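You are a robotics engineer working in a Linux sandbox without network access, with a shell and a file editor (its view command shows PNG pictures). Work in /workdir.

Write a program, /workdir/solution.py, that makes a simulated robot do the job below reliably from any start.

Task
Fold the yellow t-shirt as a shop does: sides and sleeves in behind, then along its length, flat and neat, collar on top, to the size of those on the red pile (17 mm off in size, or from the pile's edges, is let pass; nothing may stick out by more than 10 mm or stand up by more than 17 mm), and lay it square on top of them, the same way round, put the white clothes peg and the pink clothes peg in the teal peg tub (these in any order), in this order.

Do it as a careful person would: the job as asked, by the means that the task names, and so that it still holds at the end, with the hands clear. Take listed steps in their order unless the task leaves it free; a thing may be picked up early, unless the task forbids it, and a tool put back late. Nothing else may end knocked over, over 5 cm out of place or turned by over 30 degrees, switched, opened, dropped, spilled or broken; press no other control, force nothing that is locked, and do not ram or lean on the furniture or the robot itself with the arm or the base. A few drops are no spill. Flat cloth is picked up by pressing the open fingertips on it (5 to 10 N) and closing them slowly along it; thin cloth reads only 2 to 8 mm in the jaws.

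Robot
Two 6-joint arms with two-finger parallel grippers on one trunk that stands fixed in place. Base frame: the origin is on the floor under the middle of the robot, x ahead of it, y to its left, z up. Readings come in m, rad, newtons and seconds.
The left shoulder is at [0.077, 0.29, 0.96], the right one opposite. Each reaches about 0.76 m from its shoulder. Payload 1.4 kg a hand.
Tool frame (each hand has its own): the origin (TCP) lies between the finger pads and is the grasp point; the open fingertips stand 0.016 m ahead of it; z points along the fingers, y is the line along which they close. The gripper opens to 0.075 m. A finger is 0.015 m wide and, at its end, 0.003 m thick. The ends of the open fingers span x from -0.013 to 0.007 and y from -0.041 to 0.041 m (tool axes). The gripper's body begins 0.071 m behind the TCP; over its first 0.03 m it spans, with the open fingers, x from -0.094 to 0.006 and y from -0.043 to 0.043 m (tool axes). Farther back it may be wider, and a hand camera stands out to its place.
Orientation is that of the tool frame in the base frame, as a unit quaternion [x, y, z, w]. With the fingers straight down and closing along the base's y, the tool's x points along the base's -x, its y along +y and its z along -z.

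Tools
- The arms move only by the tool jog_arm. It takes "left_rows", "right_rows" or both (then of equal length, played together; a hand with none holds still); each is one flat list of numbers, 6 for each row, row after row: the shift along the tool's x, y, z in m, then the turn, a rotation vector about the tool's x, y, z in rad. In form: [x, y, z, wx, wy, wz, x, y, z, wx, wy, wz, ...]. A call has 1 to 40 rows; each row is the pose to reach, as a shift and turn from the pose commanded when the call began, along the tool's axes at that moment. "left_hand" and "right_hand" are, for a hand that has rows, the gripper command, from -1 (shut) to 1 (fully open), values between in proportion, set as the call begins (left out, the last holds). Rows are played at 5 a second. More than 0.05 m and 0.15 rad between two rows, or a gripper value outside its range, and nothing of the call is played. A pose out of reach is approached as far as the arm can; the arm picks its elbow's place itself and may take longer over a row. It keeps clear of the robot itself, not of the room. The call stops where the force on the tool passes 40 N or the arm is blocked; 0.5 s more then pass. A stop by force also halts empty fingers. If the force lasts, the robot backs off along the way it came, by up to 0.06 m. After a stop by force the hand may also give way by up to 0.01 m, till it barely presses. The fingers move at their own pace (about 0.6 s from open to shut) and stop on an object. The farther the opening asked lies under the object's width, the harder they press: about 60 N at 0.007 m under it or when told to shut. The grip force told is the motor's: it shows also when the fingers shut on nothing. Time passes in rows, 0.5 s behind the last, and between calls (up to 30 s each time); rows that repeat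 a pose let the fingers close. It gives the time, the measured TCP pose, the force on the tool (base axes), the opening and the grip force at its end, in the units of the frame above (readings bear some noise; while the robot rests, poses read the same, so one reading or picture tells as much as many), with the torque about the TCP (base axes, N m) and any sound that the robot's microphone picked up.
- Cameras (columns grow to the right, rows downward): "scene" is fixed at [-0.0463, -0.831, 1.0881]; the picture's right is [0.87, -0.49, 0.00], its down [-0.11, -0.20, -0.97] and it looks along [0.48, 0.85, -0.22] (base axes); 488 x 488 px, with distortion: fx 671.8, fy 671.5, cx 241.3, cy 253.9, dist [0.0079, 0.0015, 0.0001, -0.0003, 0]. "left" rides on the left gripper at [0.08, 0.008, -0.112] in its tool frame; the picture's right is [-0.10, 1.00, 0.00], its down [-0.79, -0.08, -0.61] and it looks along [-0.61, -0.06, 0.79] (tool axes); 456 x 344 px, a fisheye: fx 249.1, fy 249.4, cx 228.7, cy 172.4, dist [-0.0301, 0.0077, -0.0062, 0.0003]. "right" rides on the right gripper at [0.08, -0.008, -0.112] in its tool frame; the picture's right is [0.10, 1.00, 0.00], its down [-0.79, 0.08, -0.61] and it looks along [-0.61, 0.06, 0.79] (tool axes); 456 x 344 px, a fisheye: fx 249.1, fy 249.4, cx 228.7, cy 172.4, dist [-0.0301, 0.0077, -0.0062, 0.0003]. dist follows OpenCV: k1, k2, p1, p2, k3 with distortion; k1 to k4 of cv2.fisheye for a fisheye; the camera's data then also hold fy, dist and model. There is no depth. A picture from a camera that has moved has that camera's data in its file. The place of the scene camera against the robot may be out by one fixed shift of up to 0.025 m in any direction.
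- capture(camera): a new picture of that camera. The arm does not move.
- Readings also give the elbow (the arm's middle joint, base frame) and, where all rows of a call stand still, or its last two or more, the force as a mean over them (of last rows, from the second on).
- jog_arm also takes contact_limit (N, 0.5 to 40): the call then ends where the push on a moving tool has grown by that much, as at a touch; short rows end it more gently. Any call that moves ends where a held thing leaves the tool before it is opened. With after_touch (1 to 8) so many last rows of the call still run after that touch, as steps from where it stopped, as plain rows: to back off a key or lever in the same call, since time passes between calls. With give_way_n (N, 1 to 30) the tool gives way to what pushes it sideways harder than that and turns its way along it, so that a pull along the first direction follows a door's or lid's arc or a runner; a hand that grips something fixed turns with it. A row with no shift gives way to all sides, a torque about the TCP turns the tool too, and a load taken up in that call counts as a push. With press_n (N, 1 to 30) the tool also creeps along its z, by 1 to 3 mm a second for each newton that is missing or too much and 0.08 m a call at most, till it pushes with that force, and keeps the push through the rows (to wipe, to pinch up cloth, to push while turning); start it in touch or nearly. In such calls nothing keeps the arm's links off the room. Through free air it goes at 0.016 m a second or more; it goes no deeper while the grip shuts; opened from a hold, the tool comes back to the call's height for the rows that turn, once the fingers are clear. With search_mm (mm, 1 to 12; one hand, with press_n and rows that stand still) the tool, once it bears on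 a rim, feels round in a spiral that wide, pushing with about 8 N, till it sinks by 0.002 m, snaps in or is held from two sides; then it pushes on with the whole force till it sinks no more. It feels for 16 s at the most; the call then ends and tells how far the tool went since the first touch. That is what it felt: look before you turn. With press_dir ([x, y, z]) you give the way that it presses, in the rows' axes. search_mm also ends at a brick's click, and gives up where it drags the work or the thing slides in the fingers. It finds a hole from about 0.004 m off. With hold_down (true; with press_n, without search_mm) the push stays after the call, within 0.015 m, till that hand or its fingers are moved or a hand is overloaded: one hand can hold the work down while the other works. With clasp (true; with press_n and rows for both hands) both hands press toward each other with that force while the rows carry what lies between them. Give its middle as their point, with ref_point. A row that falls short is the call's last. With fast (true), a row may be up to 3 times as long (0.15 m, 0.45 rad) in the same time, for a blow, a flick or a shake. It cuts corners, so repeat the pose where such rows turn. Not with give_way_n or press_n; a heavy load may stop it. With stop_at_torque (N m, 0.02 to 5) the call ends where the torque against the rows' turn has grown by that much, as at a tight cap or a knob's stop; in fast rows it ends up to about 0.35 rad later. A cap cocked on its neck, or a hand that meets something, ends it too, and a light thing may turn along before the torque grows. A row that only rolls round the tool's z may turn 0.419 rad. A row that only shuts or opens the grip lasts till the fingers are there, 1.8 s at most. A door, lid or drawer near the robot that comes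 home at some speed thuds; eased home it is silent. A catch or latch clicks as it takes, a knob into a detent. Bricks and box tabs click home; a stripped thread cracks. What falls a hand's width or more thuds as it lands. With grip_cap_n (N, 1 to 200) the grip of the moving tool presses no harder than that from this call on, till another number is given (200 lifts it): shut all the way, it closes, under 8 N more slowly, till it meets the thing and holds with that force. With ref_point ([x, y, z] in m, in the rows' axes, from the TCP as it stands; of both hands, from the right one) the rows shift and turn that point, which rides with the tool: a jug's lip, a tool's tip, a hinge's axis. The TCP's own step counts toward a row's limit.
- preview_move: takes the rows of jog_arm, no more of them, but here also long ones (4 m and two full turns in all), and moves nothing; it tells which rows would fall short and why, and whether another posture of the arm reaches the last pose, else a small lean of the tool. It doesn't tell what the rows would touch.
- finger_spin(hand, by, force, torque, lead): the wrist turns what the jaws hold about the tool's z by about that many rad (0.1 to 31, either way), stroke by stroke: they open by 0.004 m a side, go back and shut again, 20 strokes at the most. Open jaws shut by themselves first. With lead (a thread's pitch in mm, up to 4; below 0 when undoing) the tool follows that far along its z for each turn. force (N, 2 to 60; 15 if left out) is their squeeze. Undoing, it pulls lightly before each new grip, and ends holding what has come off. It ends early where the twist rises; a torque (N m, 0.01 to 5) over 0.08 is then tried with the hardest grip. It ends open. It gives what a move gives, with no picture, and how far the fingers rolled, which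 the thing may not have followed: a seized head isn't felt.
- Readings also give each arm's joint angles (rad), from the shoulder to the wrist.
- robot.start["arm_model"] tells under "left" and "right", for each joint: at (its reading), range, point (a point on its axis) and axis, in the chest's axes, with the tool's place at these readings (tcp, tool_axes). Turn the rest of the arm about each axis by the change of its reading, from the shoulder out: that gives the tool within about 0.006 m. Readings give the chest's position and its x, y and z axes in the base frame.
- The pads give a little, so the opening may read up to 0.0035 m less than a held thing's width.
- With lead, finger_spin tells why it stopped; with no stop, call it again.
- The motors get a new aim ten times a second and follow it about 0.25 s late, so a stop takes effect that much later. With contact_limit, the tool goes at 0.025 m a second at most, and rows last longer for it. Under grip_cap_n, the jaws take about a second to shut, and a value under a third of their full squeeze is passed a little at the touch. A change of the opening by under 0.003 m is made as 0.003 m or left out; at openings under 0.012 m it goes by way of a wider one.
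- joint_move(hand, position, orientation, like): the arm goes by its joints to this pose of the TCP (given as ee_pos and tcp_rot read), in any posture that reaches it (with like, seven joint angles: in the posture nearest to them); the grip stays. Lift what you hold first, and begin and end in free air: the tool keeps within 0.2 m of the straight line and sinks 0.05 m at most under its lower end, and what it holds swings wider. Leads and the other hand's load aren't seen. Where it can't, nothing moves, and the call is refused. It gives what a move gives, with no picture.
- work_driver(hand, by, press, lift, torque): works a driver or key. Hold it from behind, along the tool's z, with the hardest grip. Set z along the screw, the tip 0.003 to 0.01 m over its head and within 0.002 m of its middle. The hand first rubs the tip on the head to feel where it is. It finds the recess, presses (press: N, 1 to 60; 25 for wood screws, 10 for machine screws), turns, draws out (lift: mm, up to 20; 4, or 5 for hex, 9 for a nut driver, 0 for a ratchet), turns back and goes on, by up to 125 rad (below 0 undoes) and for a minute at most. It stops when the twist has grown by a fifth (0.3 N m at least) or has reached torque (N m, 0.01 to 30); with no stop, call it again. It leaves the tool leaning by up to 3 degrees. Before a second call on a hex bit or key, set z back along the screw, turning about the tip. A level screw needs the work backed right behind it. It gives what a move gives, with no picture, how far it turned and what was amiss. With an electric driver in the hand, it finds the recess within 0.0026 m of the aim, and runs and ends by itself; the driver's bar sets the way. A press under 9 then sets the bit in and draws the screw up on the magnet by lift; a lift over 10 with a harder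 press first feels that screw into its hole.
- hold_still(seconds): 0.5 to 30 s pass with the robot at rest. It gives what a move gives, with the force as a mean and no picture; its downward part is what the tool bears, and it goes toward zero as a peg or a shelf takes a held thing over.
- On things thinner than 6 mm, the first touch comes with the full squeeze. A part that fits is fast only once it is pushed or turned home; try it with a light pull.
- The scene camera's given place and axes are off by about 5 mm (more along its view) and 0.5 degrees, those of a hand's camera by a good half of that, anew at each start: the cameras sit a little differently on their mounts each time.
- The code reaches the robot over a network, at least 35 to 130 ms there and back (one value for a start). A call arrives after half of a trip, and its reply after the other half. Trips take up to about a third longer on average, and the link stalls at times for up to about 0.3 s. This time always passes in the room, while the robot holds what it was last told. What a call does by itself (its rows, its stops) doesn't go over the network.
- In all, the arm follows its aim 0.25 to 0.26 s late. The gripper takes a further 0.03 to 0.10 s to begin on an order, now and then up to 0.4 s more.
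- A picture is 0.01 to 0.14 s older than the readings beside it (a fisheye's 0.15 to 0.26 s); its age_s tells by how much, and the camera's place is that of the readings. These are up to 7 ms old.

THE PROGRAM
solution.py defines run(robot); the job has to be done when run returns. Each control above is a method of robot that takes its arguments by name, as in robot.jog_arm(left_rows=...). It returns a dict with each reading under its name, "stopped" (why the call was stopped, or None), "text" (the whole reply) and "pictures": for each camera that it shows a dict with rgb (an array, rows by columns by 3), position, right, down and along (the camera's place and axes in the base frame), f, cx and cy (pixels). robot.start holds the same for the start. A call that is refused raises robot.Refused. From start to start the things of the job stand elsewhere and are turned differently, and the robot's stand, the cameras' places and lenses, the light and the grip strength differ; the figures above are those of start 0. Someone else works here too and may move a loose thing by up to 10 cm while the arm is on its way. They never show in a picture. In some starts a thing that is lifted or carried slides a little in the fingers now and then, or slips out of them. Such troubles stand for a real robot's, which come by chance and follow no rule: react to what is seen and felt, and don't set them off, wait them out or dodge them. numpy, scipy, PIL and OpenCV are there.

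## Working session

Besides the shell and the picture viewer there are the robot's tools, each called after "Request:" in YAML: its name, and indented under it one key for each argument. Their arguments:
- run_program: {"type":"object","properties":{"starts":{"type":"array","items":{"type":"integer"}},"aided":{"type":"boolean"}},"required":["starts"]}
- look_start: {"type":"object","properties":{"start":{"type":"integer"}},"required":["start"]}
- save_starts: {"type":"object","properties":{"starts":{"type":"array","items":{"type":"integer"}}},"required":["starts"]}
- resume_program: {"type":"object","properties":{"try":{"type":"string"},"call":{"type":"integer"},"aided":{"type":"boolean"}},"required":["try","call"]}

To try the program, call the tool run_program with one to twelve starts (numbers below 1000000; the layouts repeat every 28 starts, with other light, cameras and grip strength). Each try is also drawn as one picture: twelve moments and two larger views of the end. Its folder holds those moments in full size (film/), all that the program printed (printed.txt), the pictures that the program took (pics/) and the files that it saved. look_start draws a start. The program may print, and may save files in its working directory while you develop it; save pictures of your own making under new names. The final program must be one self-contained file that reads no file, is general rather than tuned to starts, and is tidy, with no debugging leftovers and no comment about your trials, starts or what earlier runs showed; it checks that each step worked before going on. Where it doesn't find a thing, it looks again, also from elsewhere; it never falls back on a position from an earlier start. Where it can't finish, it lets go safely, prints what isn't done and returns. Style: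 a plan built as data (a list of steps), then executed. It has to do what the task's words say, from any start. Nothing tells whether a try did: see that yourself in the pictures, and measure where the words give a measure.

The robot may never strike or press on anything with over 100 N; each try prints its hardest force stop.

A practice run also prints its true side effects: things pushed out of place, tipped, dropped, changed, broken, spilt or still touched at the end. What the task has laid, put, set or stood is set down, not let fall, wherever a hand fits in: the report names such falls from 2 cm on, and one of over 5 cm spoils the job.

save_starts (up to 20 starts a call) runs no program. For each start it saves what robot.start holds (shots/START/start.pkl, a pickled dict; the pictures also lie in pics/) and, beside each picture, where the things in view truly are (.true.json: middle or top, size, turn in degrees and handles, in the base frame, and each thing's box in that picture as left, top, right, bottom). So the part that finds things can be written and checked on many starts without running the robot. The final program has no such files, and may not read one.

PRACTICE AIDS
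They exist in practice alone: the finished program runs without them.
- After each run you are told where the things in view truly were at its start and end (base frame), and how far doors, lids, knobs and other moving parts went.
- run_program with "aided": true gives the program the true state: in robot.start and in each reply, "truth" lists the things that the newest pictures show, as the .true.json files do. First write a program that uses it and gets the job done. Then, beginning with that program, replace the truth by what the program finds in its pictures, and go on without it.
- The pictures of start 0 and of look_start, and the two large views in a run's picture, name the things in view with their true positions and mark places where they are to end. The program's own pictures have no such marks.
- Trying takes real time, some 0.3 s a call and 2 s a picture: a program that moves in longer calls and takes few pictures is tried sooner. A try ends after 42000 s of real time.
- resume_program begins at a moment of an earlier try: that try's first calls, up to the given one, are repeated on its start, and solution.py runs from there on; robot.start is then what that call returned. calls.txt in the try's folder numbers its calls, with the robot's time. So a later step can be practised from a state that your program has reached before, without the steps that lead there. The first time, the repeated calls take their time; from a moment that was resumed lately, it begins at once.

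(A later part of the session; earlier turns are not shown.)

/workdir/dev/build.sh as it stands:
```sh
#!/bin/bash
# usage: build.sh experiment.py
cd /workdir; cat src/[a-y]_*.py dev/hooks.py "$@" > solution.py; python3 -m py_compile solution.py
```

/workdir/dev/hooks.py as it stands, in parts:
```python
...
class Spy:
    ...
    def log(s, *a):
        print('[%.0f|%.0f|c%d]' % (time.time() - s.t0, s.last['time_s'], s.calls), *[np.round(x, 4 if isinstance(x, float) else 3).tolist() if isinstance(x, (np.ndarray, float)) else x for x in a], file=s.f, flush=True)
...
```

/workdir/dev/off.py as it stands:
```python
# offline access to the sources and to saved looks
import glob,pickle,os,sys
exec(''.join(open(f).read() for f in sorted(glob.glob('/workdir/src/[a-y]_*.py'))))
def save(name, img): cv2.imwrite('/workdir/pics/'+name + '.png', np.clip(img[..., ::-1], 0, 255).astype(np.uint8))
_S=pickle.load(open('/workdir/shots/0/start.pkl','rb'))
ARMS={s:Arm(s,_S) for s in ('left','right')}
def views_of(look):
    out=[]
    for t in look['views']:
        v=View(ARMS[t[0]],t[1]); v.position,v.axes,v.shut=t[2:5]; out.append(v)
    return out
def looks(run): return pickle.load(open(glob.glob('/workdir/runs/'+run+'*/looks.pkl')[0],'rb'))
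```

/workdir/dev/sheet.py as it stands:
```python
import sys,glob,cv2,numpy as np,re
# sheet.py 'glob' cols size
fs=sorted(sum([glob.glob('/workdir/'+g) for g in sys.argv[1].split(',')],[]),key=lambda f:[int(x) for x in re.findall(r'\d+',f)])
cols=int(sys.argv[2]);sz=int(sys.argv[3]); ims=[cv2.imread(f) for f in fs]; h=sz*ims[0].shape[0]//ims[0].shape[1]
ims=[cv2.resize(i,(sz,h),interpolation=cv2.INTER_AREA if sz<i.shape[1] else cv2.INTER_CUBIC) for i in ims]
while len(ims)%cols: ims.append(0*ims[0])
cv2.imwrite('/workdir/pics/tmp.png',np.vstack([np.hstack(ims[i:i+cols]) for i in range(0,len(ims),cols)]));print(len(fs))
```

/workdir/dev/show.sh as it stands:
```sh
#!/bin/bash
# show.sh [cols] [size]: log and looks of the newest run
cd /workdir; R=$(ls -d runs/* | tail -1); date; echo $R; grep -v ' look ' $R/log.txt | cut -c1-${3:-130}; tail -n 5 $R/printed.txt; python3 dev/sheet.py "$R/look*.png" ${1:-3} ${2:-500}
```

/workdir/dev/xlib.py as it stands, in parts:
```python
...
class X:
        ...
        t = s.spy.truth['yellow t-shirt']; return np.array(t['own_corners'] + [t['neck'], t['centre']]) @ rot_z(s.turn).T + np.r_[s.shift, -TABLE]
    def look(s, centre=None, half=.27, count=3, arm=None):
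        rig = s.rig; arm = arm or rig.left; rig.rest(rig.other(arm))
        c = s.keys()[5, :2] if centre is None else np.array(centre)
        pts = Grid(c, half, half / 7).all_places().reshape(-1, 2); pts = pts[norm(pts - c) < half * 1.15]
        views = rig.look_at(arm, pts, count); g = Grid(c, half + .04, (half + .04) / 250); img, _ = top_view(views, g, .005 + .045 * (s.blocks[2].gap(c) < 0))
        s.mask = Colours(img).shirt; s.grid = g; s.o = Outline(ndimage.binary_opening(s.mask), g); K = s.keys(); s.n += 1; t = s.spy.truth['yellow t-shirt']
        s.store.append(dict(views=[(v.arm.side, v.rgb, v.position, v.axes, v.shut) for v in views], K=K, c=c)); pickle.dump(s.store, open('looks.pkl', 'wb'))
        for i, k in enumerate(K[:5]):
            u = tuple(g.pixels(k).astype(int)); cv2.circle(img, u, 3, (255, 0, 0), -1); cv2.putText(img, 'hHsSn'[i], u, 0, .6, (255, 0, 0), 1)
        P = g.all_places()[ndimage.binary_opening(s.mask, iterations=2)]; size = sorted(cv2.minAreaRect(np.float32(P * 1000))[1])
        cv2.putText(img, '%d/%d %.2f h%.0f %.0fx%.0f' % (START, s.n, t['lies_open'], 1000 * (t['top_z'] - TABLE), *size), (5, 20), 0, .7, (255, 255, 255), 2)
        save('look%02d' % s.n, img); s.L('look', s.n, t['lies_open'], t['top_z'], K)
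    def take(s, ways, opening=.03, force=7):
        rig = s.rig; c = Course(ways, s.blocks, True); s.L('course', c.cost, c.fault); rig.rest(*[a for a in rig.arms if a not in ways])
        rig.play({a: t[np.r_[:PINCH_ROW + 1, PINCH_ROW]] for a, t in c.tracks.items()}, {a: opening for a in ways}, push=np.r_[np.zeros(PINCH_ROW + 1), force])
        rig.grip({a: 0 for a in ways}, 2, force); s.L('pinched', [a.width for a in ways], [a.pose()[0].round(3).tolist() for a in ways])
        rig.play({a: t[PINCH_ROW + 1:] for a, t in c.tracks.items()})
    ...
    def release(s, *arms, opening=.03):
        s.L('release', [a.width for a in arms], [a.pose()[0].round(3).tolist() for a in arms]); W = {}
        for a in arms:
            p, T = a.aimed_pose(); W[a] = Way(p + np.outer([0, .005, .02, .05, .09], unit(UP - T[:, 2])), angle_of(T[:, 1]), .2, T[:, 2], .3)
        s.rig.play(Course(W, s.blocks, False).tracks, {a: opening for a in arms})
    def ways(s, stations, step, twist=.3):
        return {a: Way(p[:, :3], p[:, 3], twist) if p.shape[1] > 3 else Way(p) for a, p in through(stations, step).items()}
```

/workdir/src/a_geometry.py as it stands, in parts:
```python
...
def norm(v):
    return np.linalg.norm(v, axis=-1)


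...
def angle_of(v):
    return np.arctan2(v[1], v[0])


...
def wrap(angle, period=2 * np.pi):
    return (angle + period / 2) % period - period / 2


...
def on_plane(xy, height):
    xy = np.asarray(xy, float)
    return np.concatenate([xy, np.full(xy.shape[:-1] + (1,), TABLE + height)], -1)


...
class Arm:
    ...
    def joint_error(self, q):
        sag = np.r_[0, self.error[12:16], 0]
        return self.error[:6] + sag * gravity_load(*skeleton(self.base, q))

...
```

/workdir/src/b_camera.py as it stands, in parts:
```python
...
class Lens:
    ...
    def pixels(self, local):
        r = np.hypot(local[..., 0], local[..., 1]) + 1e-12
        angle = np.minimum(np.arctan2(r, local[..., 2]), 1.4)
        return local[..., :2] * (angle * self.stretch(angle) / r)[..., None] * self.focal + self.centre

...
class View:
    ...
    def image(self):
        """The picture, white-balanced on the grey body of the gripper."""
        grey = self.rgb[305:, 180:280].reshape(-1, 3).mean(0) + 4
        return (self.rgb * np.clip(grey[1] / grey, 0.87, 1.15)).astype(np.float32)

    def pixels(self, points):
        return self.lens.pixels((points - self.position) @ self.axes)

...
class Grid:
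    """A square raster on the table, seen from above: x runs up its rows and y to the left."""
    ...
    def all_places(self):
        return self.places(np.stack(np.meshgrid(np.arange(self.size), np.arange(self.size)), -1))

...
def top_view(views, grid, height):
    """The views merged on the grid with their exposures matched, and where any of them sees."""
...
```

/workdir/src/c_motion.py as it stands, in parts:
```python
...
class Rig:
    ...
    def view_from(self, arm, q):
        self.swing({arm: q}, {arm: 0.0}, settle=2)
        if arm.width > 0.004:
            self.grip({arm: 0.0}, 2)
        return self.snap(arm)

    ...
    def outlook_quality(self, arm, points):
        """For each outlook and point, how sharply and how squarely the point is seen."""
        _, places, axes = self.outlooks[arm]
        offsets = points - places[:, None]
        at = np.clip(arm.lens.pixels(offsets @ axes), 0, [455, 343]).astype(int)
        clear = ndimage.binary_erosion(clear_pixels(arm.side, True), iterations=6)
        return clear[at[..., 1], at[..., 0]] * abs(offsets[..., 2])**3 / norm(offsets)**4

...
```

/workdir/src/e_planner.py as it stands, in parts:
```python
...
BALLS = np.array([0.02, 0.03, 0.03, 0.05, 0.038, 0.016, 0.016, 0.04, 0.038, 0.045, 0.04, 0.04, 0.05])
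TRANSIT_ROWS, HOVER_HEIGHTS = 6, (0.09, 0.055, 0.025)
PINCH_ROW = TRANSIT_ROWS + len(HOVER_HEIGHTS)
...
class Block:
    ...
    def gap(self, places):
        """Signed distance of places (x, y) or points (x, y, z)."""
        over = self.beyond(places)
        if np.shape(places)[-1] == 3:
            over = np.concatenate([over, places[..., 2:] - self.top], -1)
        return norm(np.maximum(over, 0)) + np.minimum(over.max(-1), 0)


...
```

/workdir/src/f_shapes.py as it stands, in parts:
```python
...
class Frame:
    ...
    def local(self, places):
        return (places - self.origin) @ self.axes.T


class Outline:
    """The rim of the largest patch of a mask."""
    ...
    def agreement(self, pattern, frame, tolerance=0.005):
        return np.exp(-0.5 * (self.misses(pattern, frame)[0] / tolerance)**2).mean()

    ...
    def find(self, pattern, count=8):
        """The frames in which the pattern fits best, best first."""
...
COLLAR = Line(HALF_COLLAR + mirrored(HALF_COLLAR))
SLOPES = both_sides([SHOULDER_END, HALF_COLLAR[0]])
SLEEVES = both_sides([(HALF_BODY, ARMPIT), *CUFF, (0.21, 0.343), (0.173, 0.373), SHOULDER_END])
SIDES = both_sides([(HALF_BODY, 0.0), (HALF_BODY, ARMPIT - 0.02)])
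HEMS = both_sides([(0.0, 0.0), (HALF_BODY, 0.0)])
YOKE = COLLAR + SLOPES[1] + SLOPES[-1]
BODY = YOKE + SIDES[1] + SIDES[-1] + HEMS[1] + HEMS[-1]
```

View /workdir/pics/tmp.png

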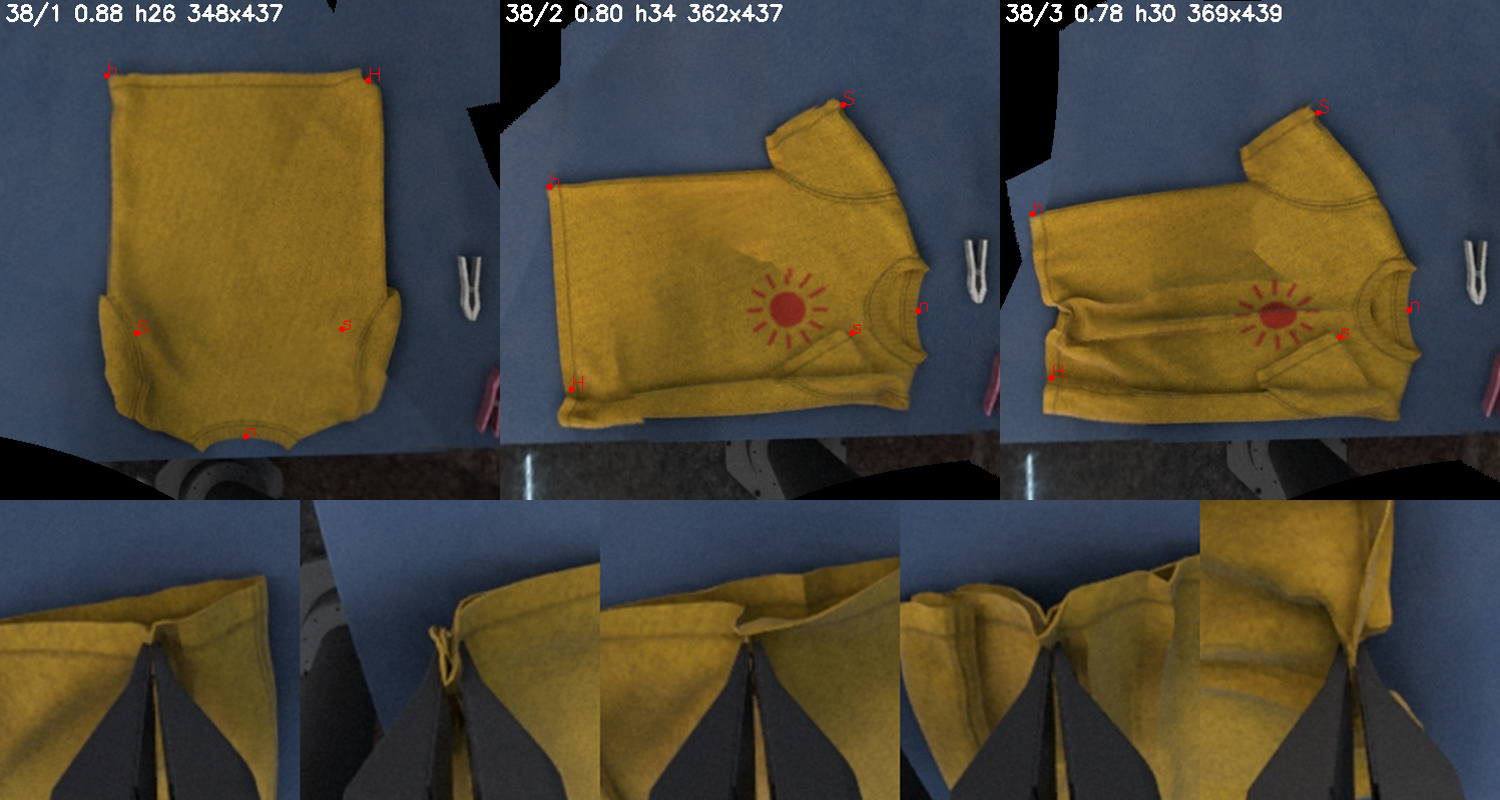

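```bash
cd /workdir
python3 - <<'EOF'
s=open('dev/xlib.py').read()
s=s.replace("t[np.r_[:PINCH_ROW + 1, PINCH_ROW]]","t[np.r_[:PINCH_ROW + 1, PINCH_ROW, PINCH_ROW]]").replace("np.r_[np.zeros(PINCH_ROW + 1), force]","np.r_[np.zeros(PINCH_ROW + 1), force * .4, force]")
open('dev/xlib.py','w').write(s)
s=open('src/e_planner.py').read()
s=s.replace("(0.09, 0.055, 0.025)","(0.085, 0.05, 0.025, 0.01)")
open('src/e_planner.py','w').write(s)
EOF
cat > dev/x8.py <<'EOF'
def run(robot):
    x = X(robot); rig = x.rig; l, r = rig.arms; C = (.43, .22)
    HALF = COLLAR + SLOPES[-1] + SIDES[-1] + HEMS[-1]
    x.look(C, .24, 3); f = x.o.find(HALF)[0]; x.L('fit', x.o.agreement(HALF, f))
    s = f(-.097, .399); h = f(-.097, .012); w = norm(s - h)
    R = [(*s, -.003, 1.57), (*s, .12, 1.57), (.55, .03, .38, 1.57), (.68, .03, .37, 1.57), (.68, .03, .3, 1.57), (.37, .03, .06, 1.57), (.25, .03, .008, 1.57)]
    L = [(*h, -.003, 1.57), (*h, .12, 1.57)] + [(p[0], p[1] + w, p[2], 1.57) for p in R[2:]]
    x.take(x.ways({l: L, r: R}, .055, .3), .04); x.release(l, r); x.look(C, .24, 3)
    f = x.o.find(HALF)[0]; x.L('fit', x.o.agreement(HALF, f))
    def roll(p, q, normal, rise):
        d = angle_of(p - q); a = wrap(angle_of(normal) - d, np.pi)
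        x.take(x.ways({l: [(*(p + (q - p) * t), h, d + a * (1 - 2 * t)) for t, h in ((0, -.003), (.03, .015), (.3, rise), (.7, rise), (1, .012))]}, .02, .25), .036); x.release(l); x.look(C, .24, 2)
    roll(f(-.148, .012), f(-.055, .035), f.across, .035)
    roll(f(-.212, .285), f(.01, .285), f(-.85, -.53) - f.origin, .05)
EOF
bash dev/build.sh dev/xlib.py dev/x8.py
```

```text
(no output)
```

Request:
resume_program:
  try: "runs/013_start38"
  call: 278
  aided: true

```text
start 38: the program ran to its end; ended at 422 s after 38 calls; force stops 0; side effects: none; picture: runs/014_start38/film.png
truly, at the start (base frame, m): yellow t-shirt middle [0.532, 0.137, 0.766], its own corners (two of the hem, then the upper outer ends) [[0.55, 0.131, 0.741], [0.514, 0.187, 0.741], [0.491, 0.223, 0.745], [0.6, 0.065, 0.741]], the middle of its top edge [0.528, 0.252, 0.741], 24% lying open; white clothes peg middle [0.404, -0.076, 0.748], turned 179.0 degrees; teal peg tub top [0.277, -0.319, 0.744], turned -89.0 degrees; pink clothes peg middle [0.276, -0.098, 0.748], turned -15.0 degrees; teal peg tub middle [0.277, -0.319, 0.76], turned -89.0 degrees; folded red t-shirt middle [0.52, -0.238, 0.771], turned -77.0 degrees; folded red t-shirt middle [0.519, -0.229, 0.75], turned -80.0 degrees
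truly, at the end (base frame, m): yellow t-shirt middle [0.317, 0.191, 0.749], its own corners (two of the hem, then the upper outer ends) [[0.322, 0.406, 0.746], [0.344, 0.38, 0.754], [0.336, 0.134, 0.778], [0.345, 0.069, 0.748]], the middle of its top edge [0.308, 0.003, 0.742], 48% lying open; white clothes peg middle [0.404, -0.076, 0.748], turned 179.0 degrees; pink clothes peg middle [0.276, -0.098, 0.748], turned -15.0 degrees; teal peg tub middle [0.277, -0.319, 0.76], turned -89.0 degrees
```

```bash
cd /workdir; bash dev/show.sh 4 480 150; grep look runs/014*/log.txt | cut -c1-30
```

```text
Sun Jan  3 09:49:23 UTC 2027
runs/014_start38
[9|371|c11] fit 0.8268
[9|371|c11] course 95.394 0.0562
[26|376|c13] pinched [0.0031, 0.0031] [[0.447, 0.411, 0.733], [0.464, 0.034, 0.736]]
[67|381|c14] release [0.0031, 0.0028] [[0.252, 0.413, 0.746], [0.253, 0.038, 0.751]]
[86|394|c22] fit 0.7452
[86|394|c22] course 5.4453 0.0083
[100|399|c24] pinched [0.0025] [[0.429, 0.42, 0.734]]
[116|401|c25] release [0.0025] [[0.35, 0.392, 0.752]]
[132|407|c30] course 9.9286 0.0249
[152|411|c32] pinched [0.0022] [[0.511, 0.15, 0.734]]
[201|414|c33] release [0.0019] [[0.295, 0.141, 0.752]]
4
[9|371|c11] look 1 0.8 0.774 [
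[86|394|c22] look 2 0.69 0.771
[132|407|c30] look 3 0.65 0.77
[220|421|c38] look 4 0.48 0.78
```

View /workdir/pics/tmp.png

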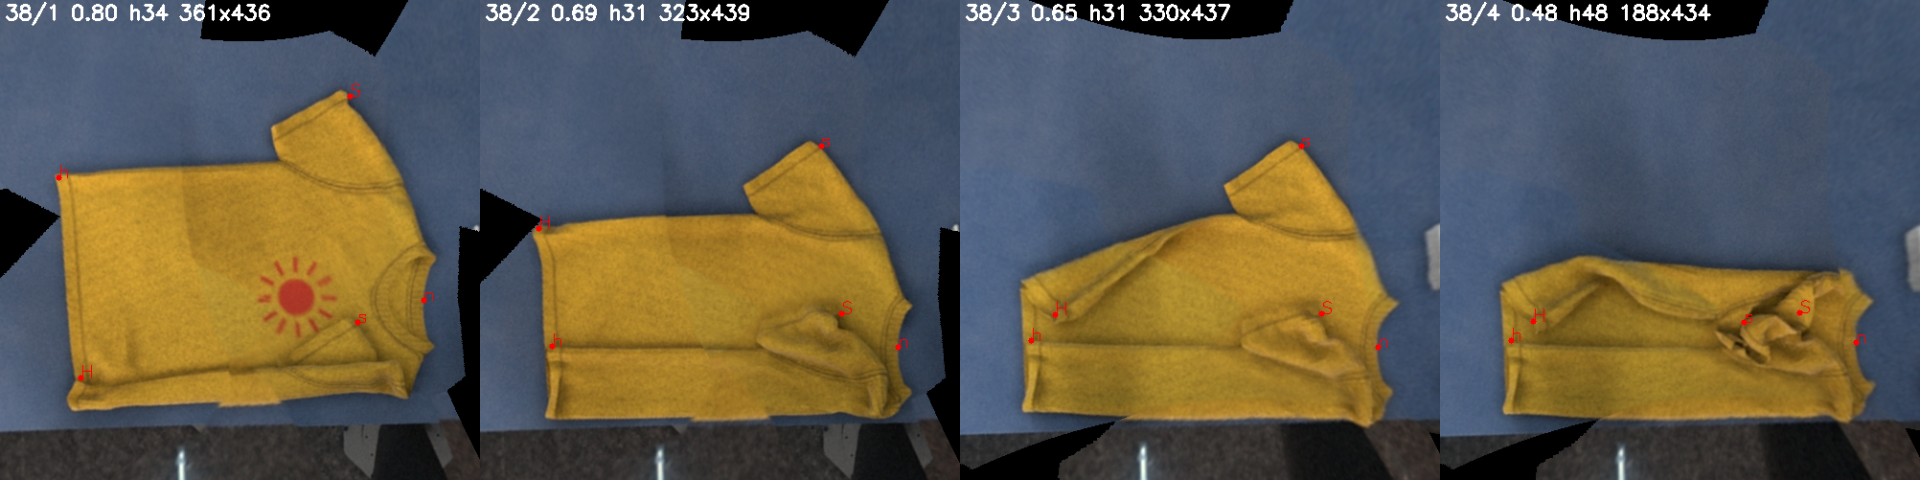

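```bash
cd /workdir
cat > /tmp/st.py <<'EOF'
def height_map(views, grid, low=0.0, high=0.05):
    places = grid.all_places(); levels = np.arange(low - 0.006, high, 0.002)
    def blur(a, s): return cv2.GaussianBlur(a, (0, 0), s)
    prepared = []
    for view in views:
        light = np.log(view.image()[..., :2].mean(2) + 8)
        detail = blur(light, 0.7) - blur(light, 2.5)
        prepared.append((np.tanh(detail / (2 * np.median(abs(detail)) + 1e-4) / 2), ndimage.binary_erosion(view.clear(), iterations=3).astype(np.float32)))
    scores = []; w = 0.006 / grid.cell
    for level in levels:
        laid = []
        for view, (detail, clear) in zip(views, prepared):
            at = view.pixels(on_plane(places, level)).astype(np.float32)
            laid.append(cv2.remap(detail * clear, at, None, cv2.INTER_LINEAR))
        power = [blur(a * a, w) + 0.01 for a in laid]
        scores.append(sum(blur(laid[i] * laid[j], w) / np.sqrt(power[i] * power[j]) for i, j in itertools.combinations(range(len(laid)), 2)))
    scores = ndimage.gaussian_filter1d(np.array(scores), 0.7, axis=0)
    return levels[scores.argmax(0)], scores.max(0)
EOF
cat > /tmp/a.py <<'EOF'
exec(open('/workdir/dev/off.py').read()); exec(open('/tmp/st.py').read())
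import time
ims=[]
for run,k in [('009',2),('013',1),('014',1),('014',3)]:
    L=looks(run)[k]; g=Grid(L['c'],.27,.0012); V=views_of(L); img,_=top_view(V,g,.004); t=time.time(); h,s=height_map(V,g); print(time.time()-t,len(V))
    c=cv2.applyColorMap(np.clip((h+.005)/.05*255,0,255).astype(np.uint8),cv2.COLORMAP_JET)[...,::-1]*(s>.2)[...,None]
    c[:12]=cv2.applyColorMap(np.linspace(0,255,g.size).astype(np.uint8)[None],cv2.COLORMAP_JET)[...,::-1]
    ims.append(np.vstack([img,c]))
save('tmp',np.hstack(ims))
EOF
python3 /tmp/a.py
```

```text
2.3341171741485596 5
1.4024560451507568 4
1.0719327926635742 3
0.6897361278533936 2
```

View /workdir/pics/tmp.png

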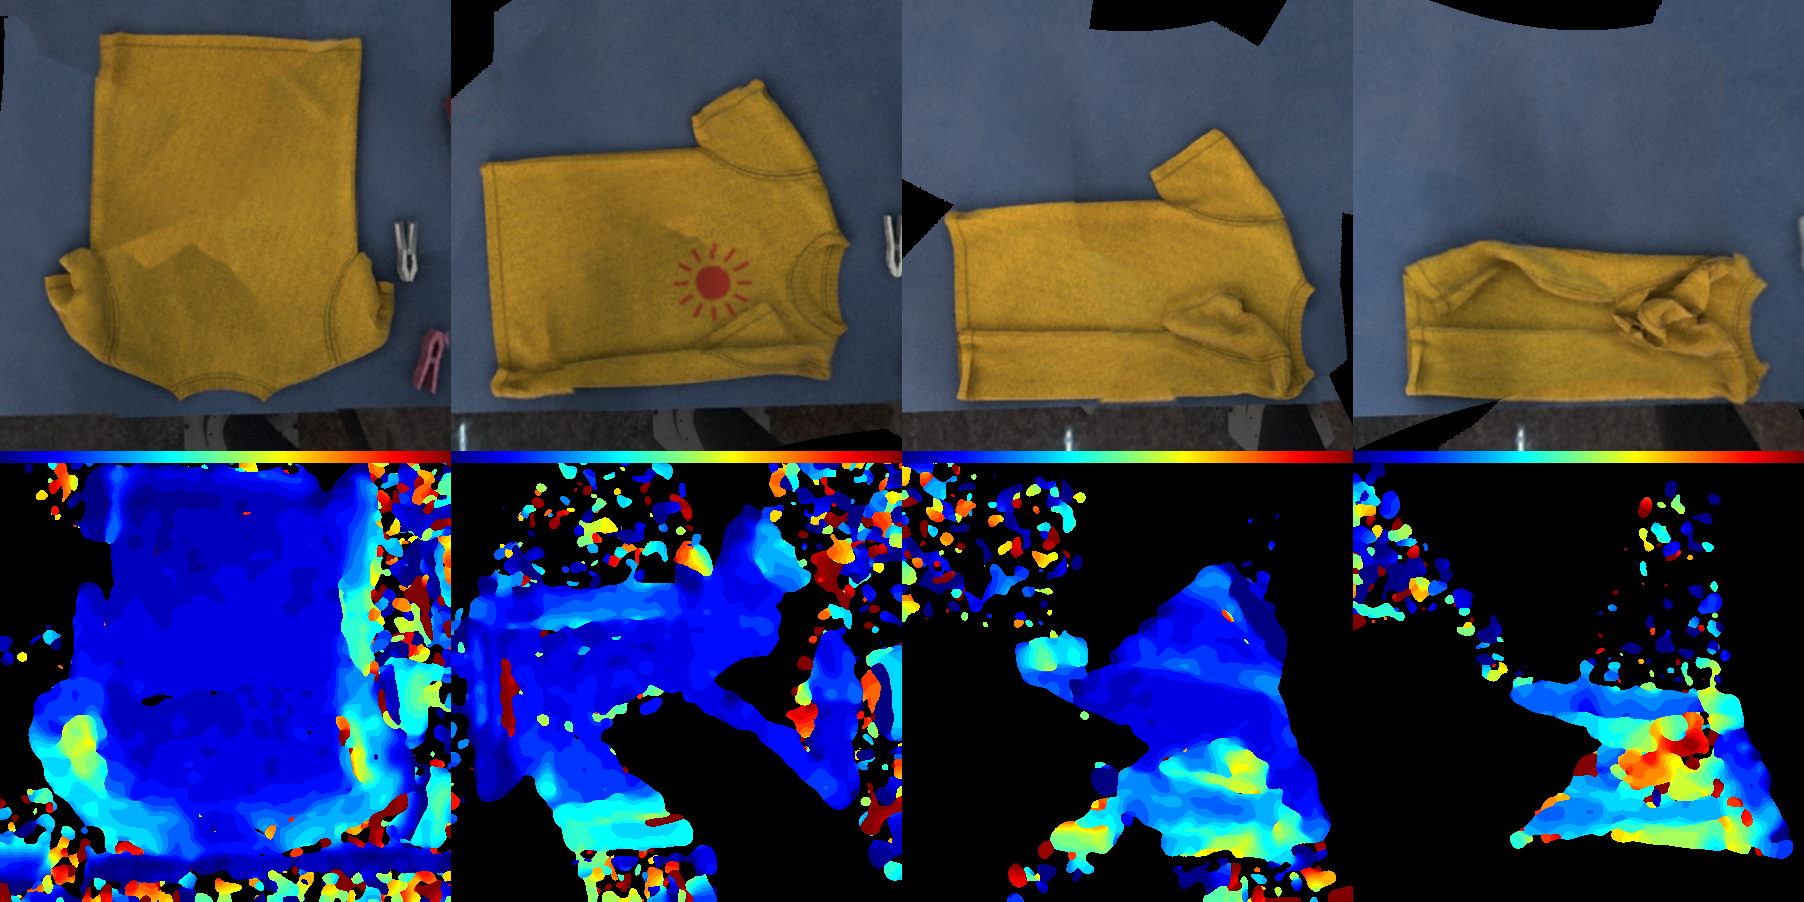

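```bash
cd /workdir
cat /tmp/st.py >> dev/xlib.py
python3 - <<'EOF'
s=open('dev/xlib.py').read()
s=s.replace("def look(s, centre=None, half=.27, count=3, arm=None):","def look(s, centre=None, half=.27, count=3, arm=None, stereo=False):")
s=s.replace("        save('look%02d' % s.n, img)","""        if stereo:
            base = .042 * (s.blocks[2].gap(c) < 0); Q = rig.outlook_quality(arm, on_plane(P[::len(P) // 60], 0)); order = list(np.argsort(-np.log(Q + .05).sum(1))); C = rig.outlooks[arm][1]; ch = [order[0]]
            for _ in range(3): ch.append(next(i for i in order if norm(C[ch] - C[i]).min() > .09))
            V = [rig.view_from(arm, q - arm.joint_error(q)) for q in rig.outlooks[arm][0][ch]]; h, sc = height_map(V + views[:1], g, base, base + .06); h = h - base + .004
            s.store[-1]['stereo'] = [(v.arm.side, v.rgb, v.position, v.axes, v.shut) for v in V]; pickle.dump(s.store, open('looks.pkl', 'wb'))
            im = cv2.applyColorMap(np.clip(h / .05 * 255, 0, 255).astype(np.uint8), cv2.COLORMAP_JET)[..., ::-1] * ((sc > .2) & s.mask)[..., None]; im = np.ascontiguousarray(im)
            im[-12:] = cv2.applyColorMap(np.linspace(0, 255, g.size).astype(np.uint8)[None], cv2.COLORMAP_JET)[..., ::-1]
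            cv2.putText(im, str(np.percentile(h[ndimage.binary_erosion(s.mask, iterations=6)] * 1000, [10, 50, 90, 99]).round()), (5, 20), 0, .7, (255, 255, 255), 2); save('look%02d_1' % s.n, im)
        save('look%02d' % s.n, img)""")
open('dev/xlib.py','w').write(s)
EOF
cat > dev/x9.py <<'EOF'
def run(robot):
    x = X(robot); rig = x.rig; l, r = rig.arms; C = (.4, .22)
    HALF = COLLAR + SLOPES[-1] + SIDES[-1] + HEMS[-1] + SLEEVES[-1]
    x.look(C, .23, 3); f = x.o.find(HALF)[0]; x.L('fit', x.o.agreement(HALF, f))
    P = f.local(x.o.points); T = P[P[:, 0].argmin()] + [.014, .002]; H = P[P.sum(1).argmin()] + [.012, .014]; x.L(T, H)
    def roll(p, q, a, rise):
        d = angle_of(p - q)
        return [(*(p + (q - p) * t), h, d + a * (1 - 2 * t)) for t, h in ((0, -.003), (.03, .015), (.3, rise), (.7, rise), (1, .02))]
    m = lambda p: f(-.2 - p[0] - .015, p[1])
    x.take(x.ways({l: roll(f(H), m(H), 0, .04), r: roll(f(T), m(T), -.6, .08)}, .02, .2), .038); x.release(l, r); x.look(C, .23, 2, stereo=True)
    P = f.local(x.o.points); mid = P[(P[:, 1] > .3) & (P[:, 1] < .38), 0]; lo, hi = np.median(mid[mid < 0]) + .013, np.median(mid[mid > 0]) - .013; x.L(lo, hi)
    x.take(x.ways({a: roll(f(u, .402), f(u, -.005), 0, .14) for a, u in ((l, lo), (r, hi))}, .035, .2), .045); x.release(l, r, opening=.04); x.look((.35, .33), .16, 2, stereo=True)
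    x.L(x.spy.truth['yellow t-shirt'])
EOF
bash dev/build.sh dev/xlib.py dev/x9.py
```

```text
(no output)
```

Request:
resume_program:
  try: "runs/014_start38"
  call: 300
  aided: true

```text
start 38: the program ran to its end; ended at 457 s after 46 calls; force stops 0; side effects: none; picture: runs/015_start38/film.png
truly, at the start (base frame, m): yellow t-shirt middle [0.532, 0.137, 0.766], its own corners (two of the hem, then the upper outer ends) [[0.55, 0.131, 0.741], [0.514, 0.187, 0.741], [0.491, 0.223, 0.745], [0.6, 0.065, 0.741]], the middle of its top edge [0.528, 0.252, 0.741], 24% lying open; white clothes peg middle [0.404, -0.076, 0.748], turned 179.0 degrees; teal peg tub top [0.277, -0.319, 0.744], turned -89.0 degrees; pink clothes peg middle [0.276, -0.098, 0.748], turned -15.0 degrees; teal peg tub middle [0.277, -0.319, 0.76], turned -89.0 degrees; folded red t-shirt middle [0.52, -0.238, 0.771], turned -77.0 degrees; folded red t-shirt middle [0.519, -0.229, 0.75], turned -80.0 degrees
truly, at the end (base frame, m): yellow t-shirt middle [0.317, 0.189, 0.749], its own corners (two of the hem, then the upper outer ends) [[0.327, 0.406, 0.746], [0.351, 0.413, 0.758], [0.281, 0.099, 0.775], [0.349, 0.067, 0.749]], the middle of its top edge [0.308, 0.002, 0.742], 46% lying open; white clothes peg middle [0.404, -0.076, 0.748], turned 179.0 degrees; pink clothes peg middle [0.276, -0.098, 0.748], turned -15.0 degrees; teal peg tub middle [0.277, -0.319, 0.76], turned -89.0 degrees
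```

```bash
cd /workdir; bash dev/show.sh 3 500 150; grep look runs/015*/log.txt | cut -c1-30; tail -n 1 runs/015*/log.txt
```

```text
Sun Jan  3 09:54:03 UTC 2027
runs/015_start38
[7|405|c12] fit 0.7245
[7|405|c12] [-0.229, 0.321] [-0.138, 0.009]
[7|405|c12] course 43.3625 0.1747
[22|410|c14] pinched [0.0028, 0.0028] [[0.427, 0.419, 0.735], [0.526, 0.113, 0.735]]
[54|414|c15] release [0.0028, 0.0028] [[0.368, 0.418, 0.759], [0.292, 0.108, 0.763]]
[80|431|c29] -0.08 0.0632
[80|431|c29] course 119.3485 1.6725
[84|439|c30]    !! jog_arm None ["right hand out of reach, approached as far as the arm can: row 16 (row 16: the arm would meet the robot's body; shor
[90|440|c31]    !! jog_arm None ["right hand out of reach, approached as far as the arm can: row 1 (row 1: the arm would meet the robot's body; short 
[90|440|c31] pinched [0.0, 0.0] [[0.379, 0.036, 0.74], [0.24, 0.019, 0.786]]
[96|441|c32]    !! jog_arm None ["right hand out of reach, approached as far as the arm can: row 1 (row 1: the arm would meet the robot's body; short 
[96|441|c32] release [0.0, 0.0] [[0.38, 0.056, 0.754], [0.24, 0.019, 0.786]]
[116|456|c46] {'name': 'yellow t-shirt', 'centre': [0.317, 0.189, 0.749], 'corners': [[0.241, 0.004, 0.751], [0.382, 0.0, 0.746], [0.397, 0.415, 0.743
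5
[7|405|c12] look 1 0.69 0.771 
[80|431|c29] look 2 0.46 0.784
[116|456|c46] look 3 0.46 0.78
[116|456|c46] {'name': 'yellow t-shirt', 'centre': [0.317, 0.189, 0.749], 'corners': [[0.241, 0.004, 0.751], [0.382, 0.0, 0.746], [0.397, 0.415, 0.743], [0.245, 0.413, 0.744]], 'top_z': 0.784, 'own_corners': [[0.327, 0.406, 0.746], [0.351, 0.413, 0.758], [0.281, 0.099, 0.775], [0.349, 0.067, 0.749]], 'lies_open': 0.46, 'neck': [0.308, 0.002, 0.742]}
```

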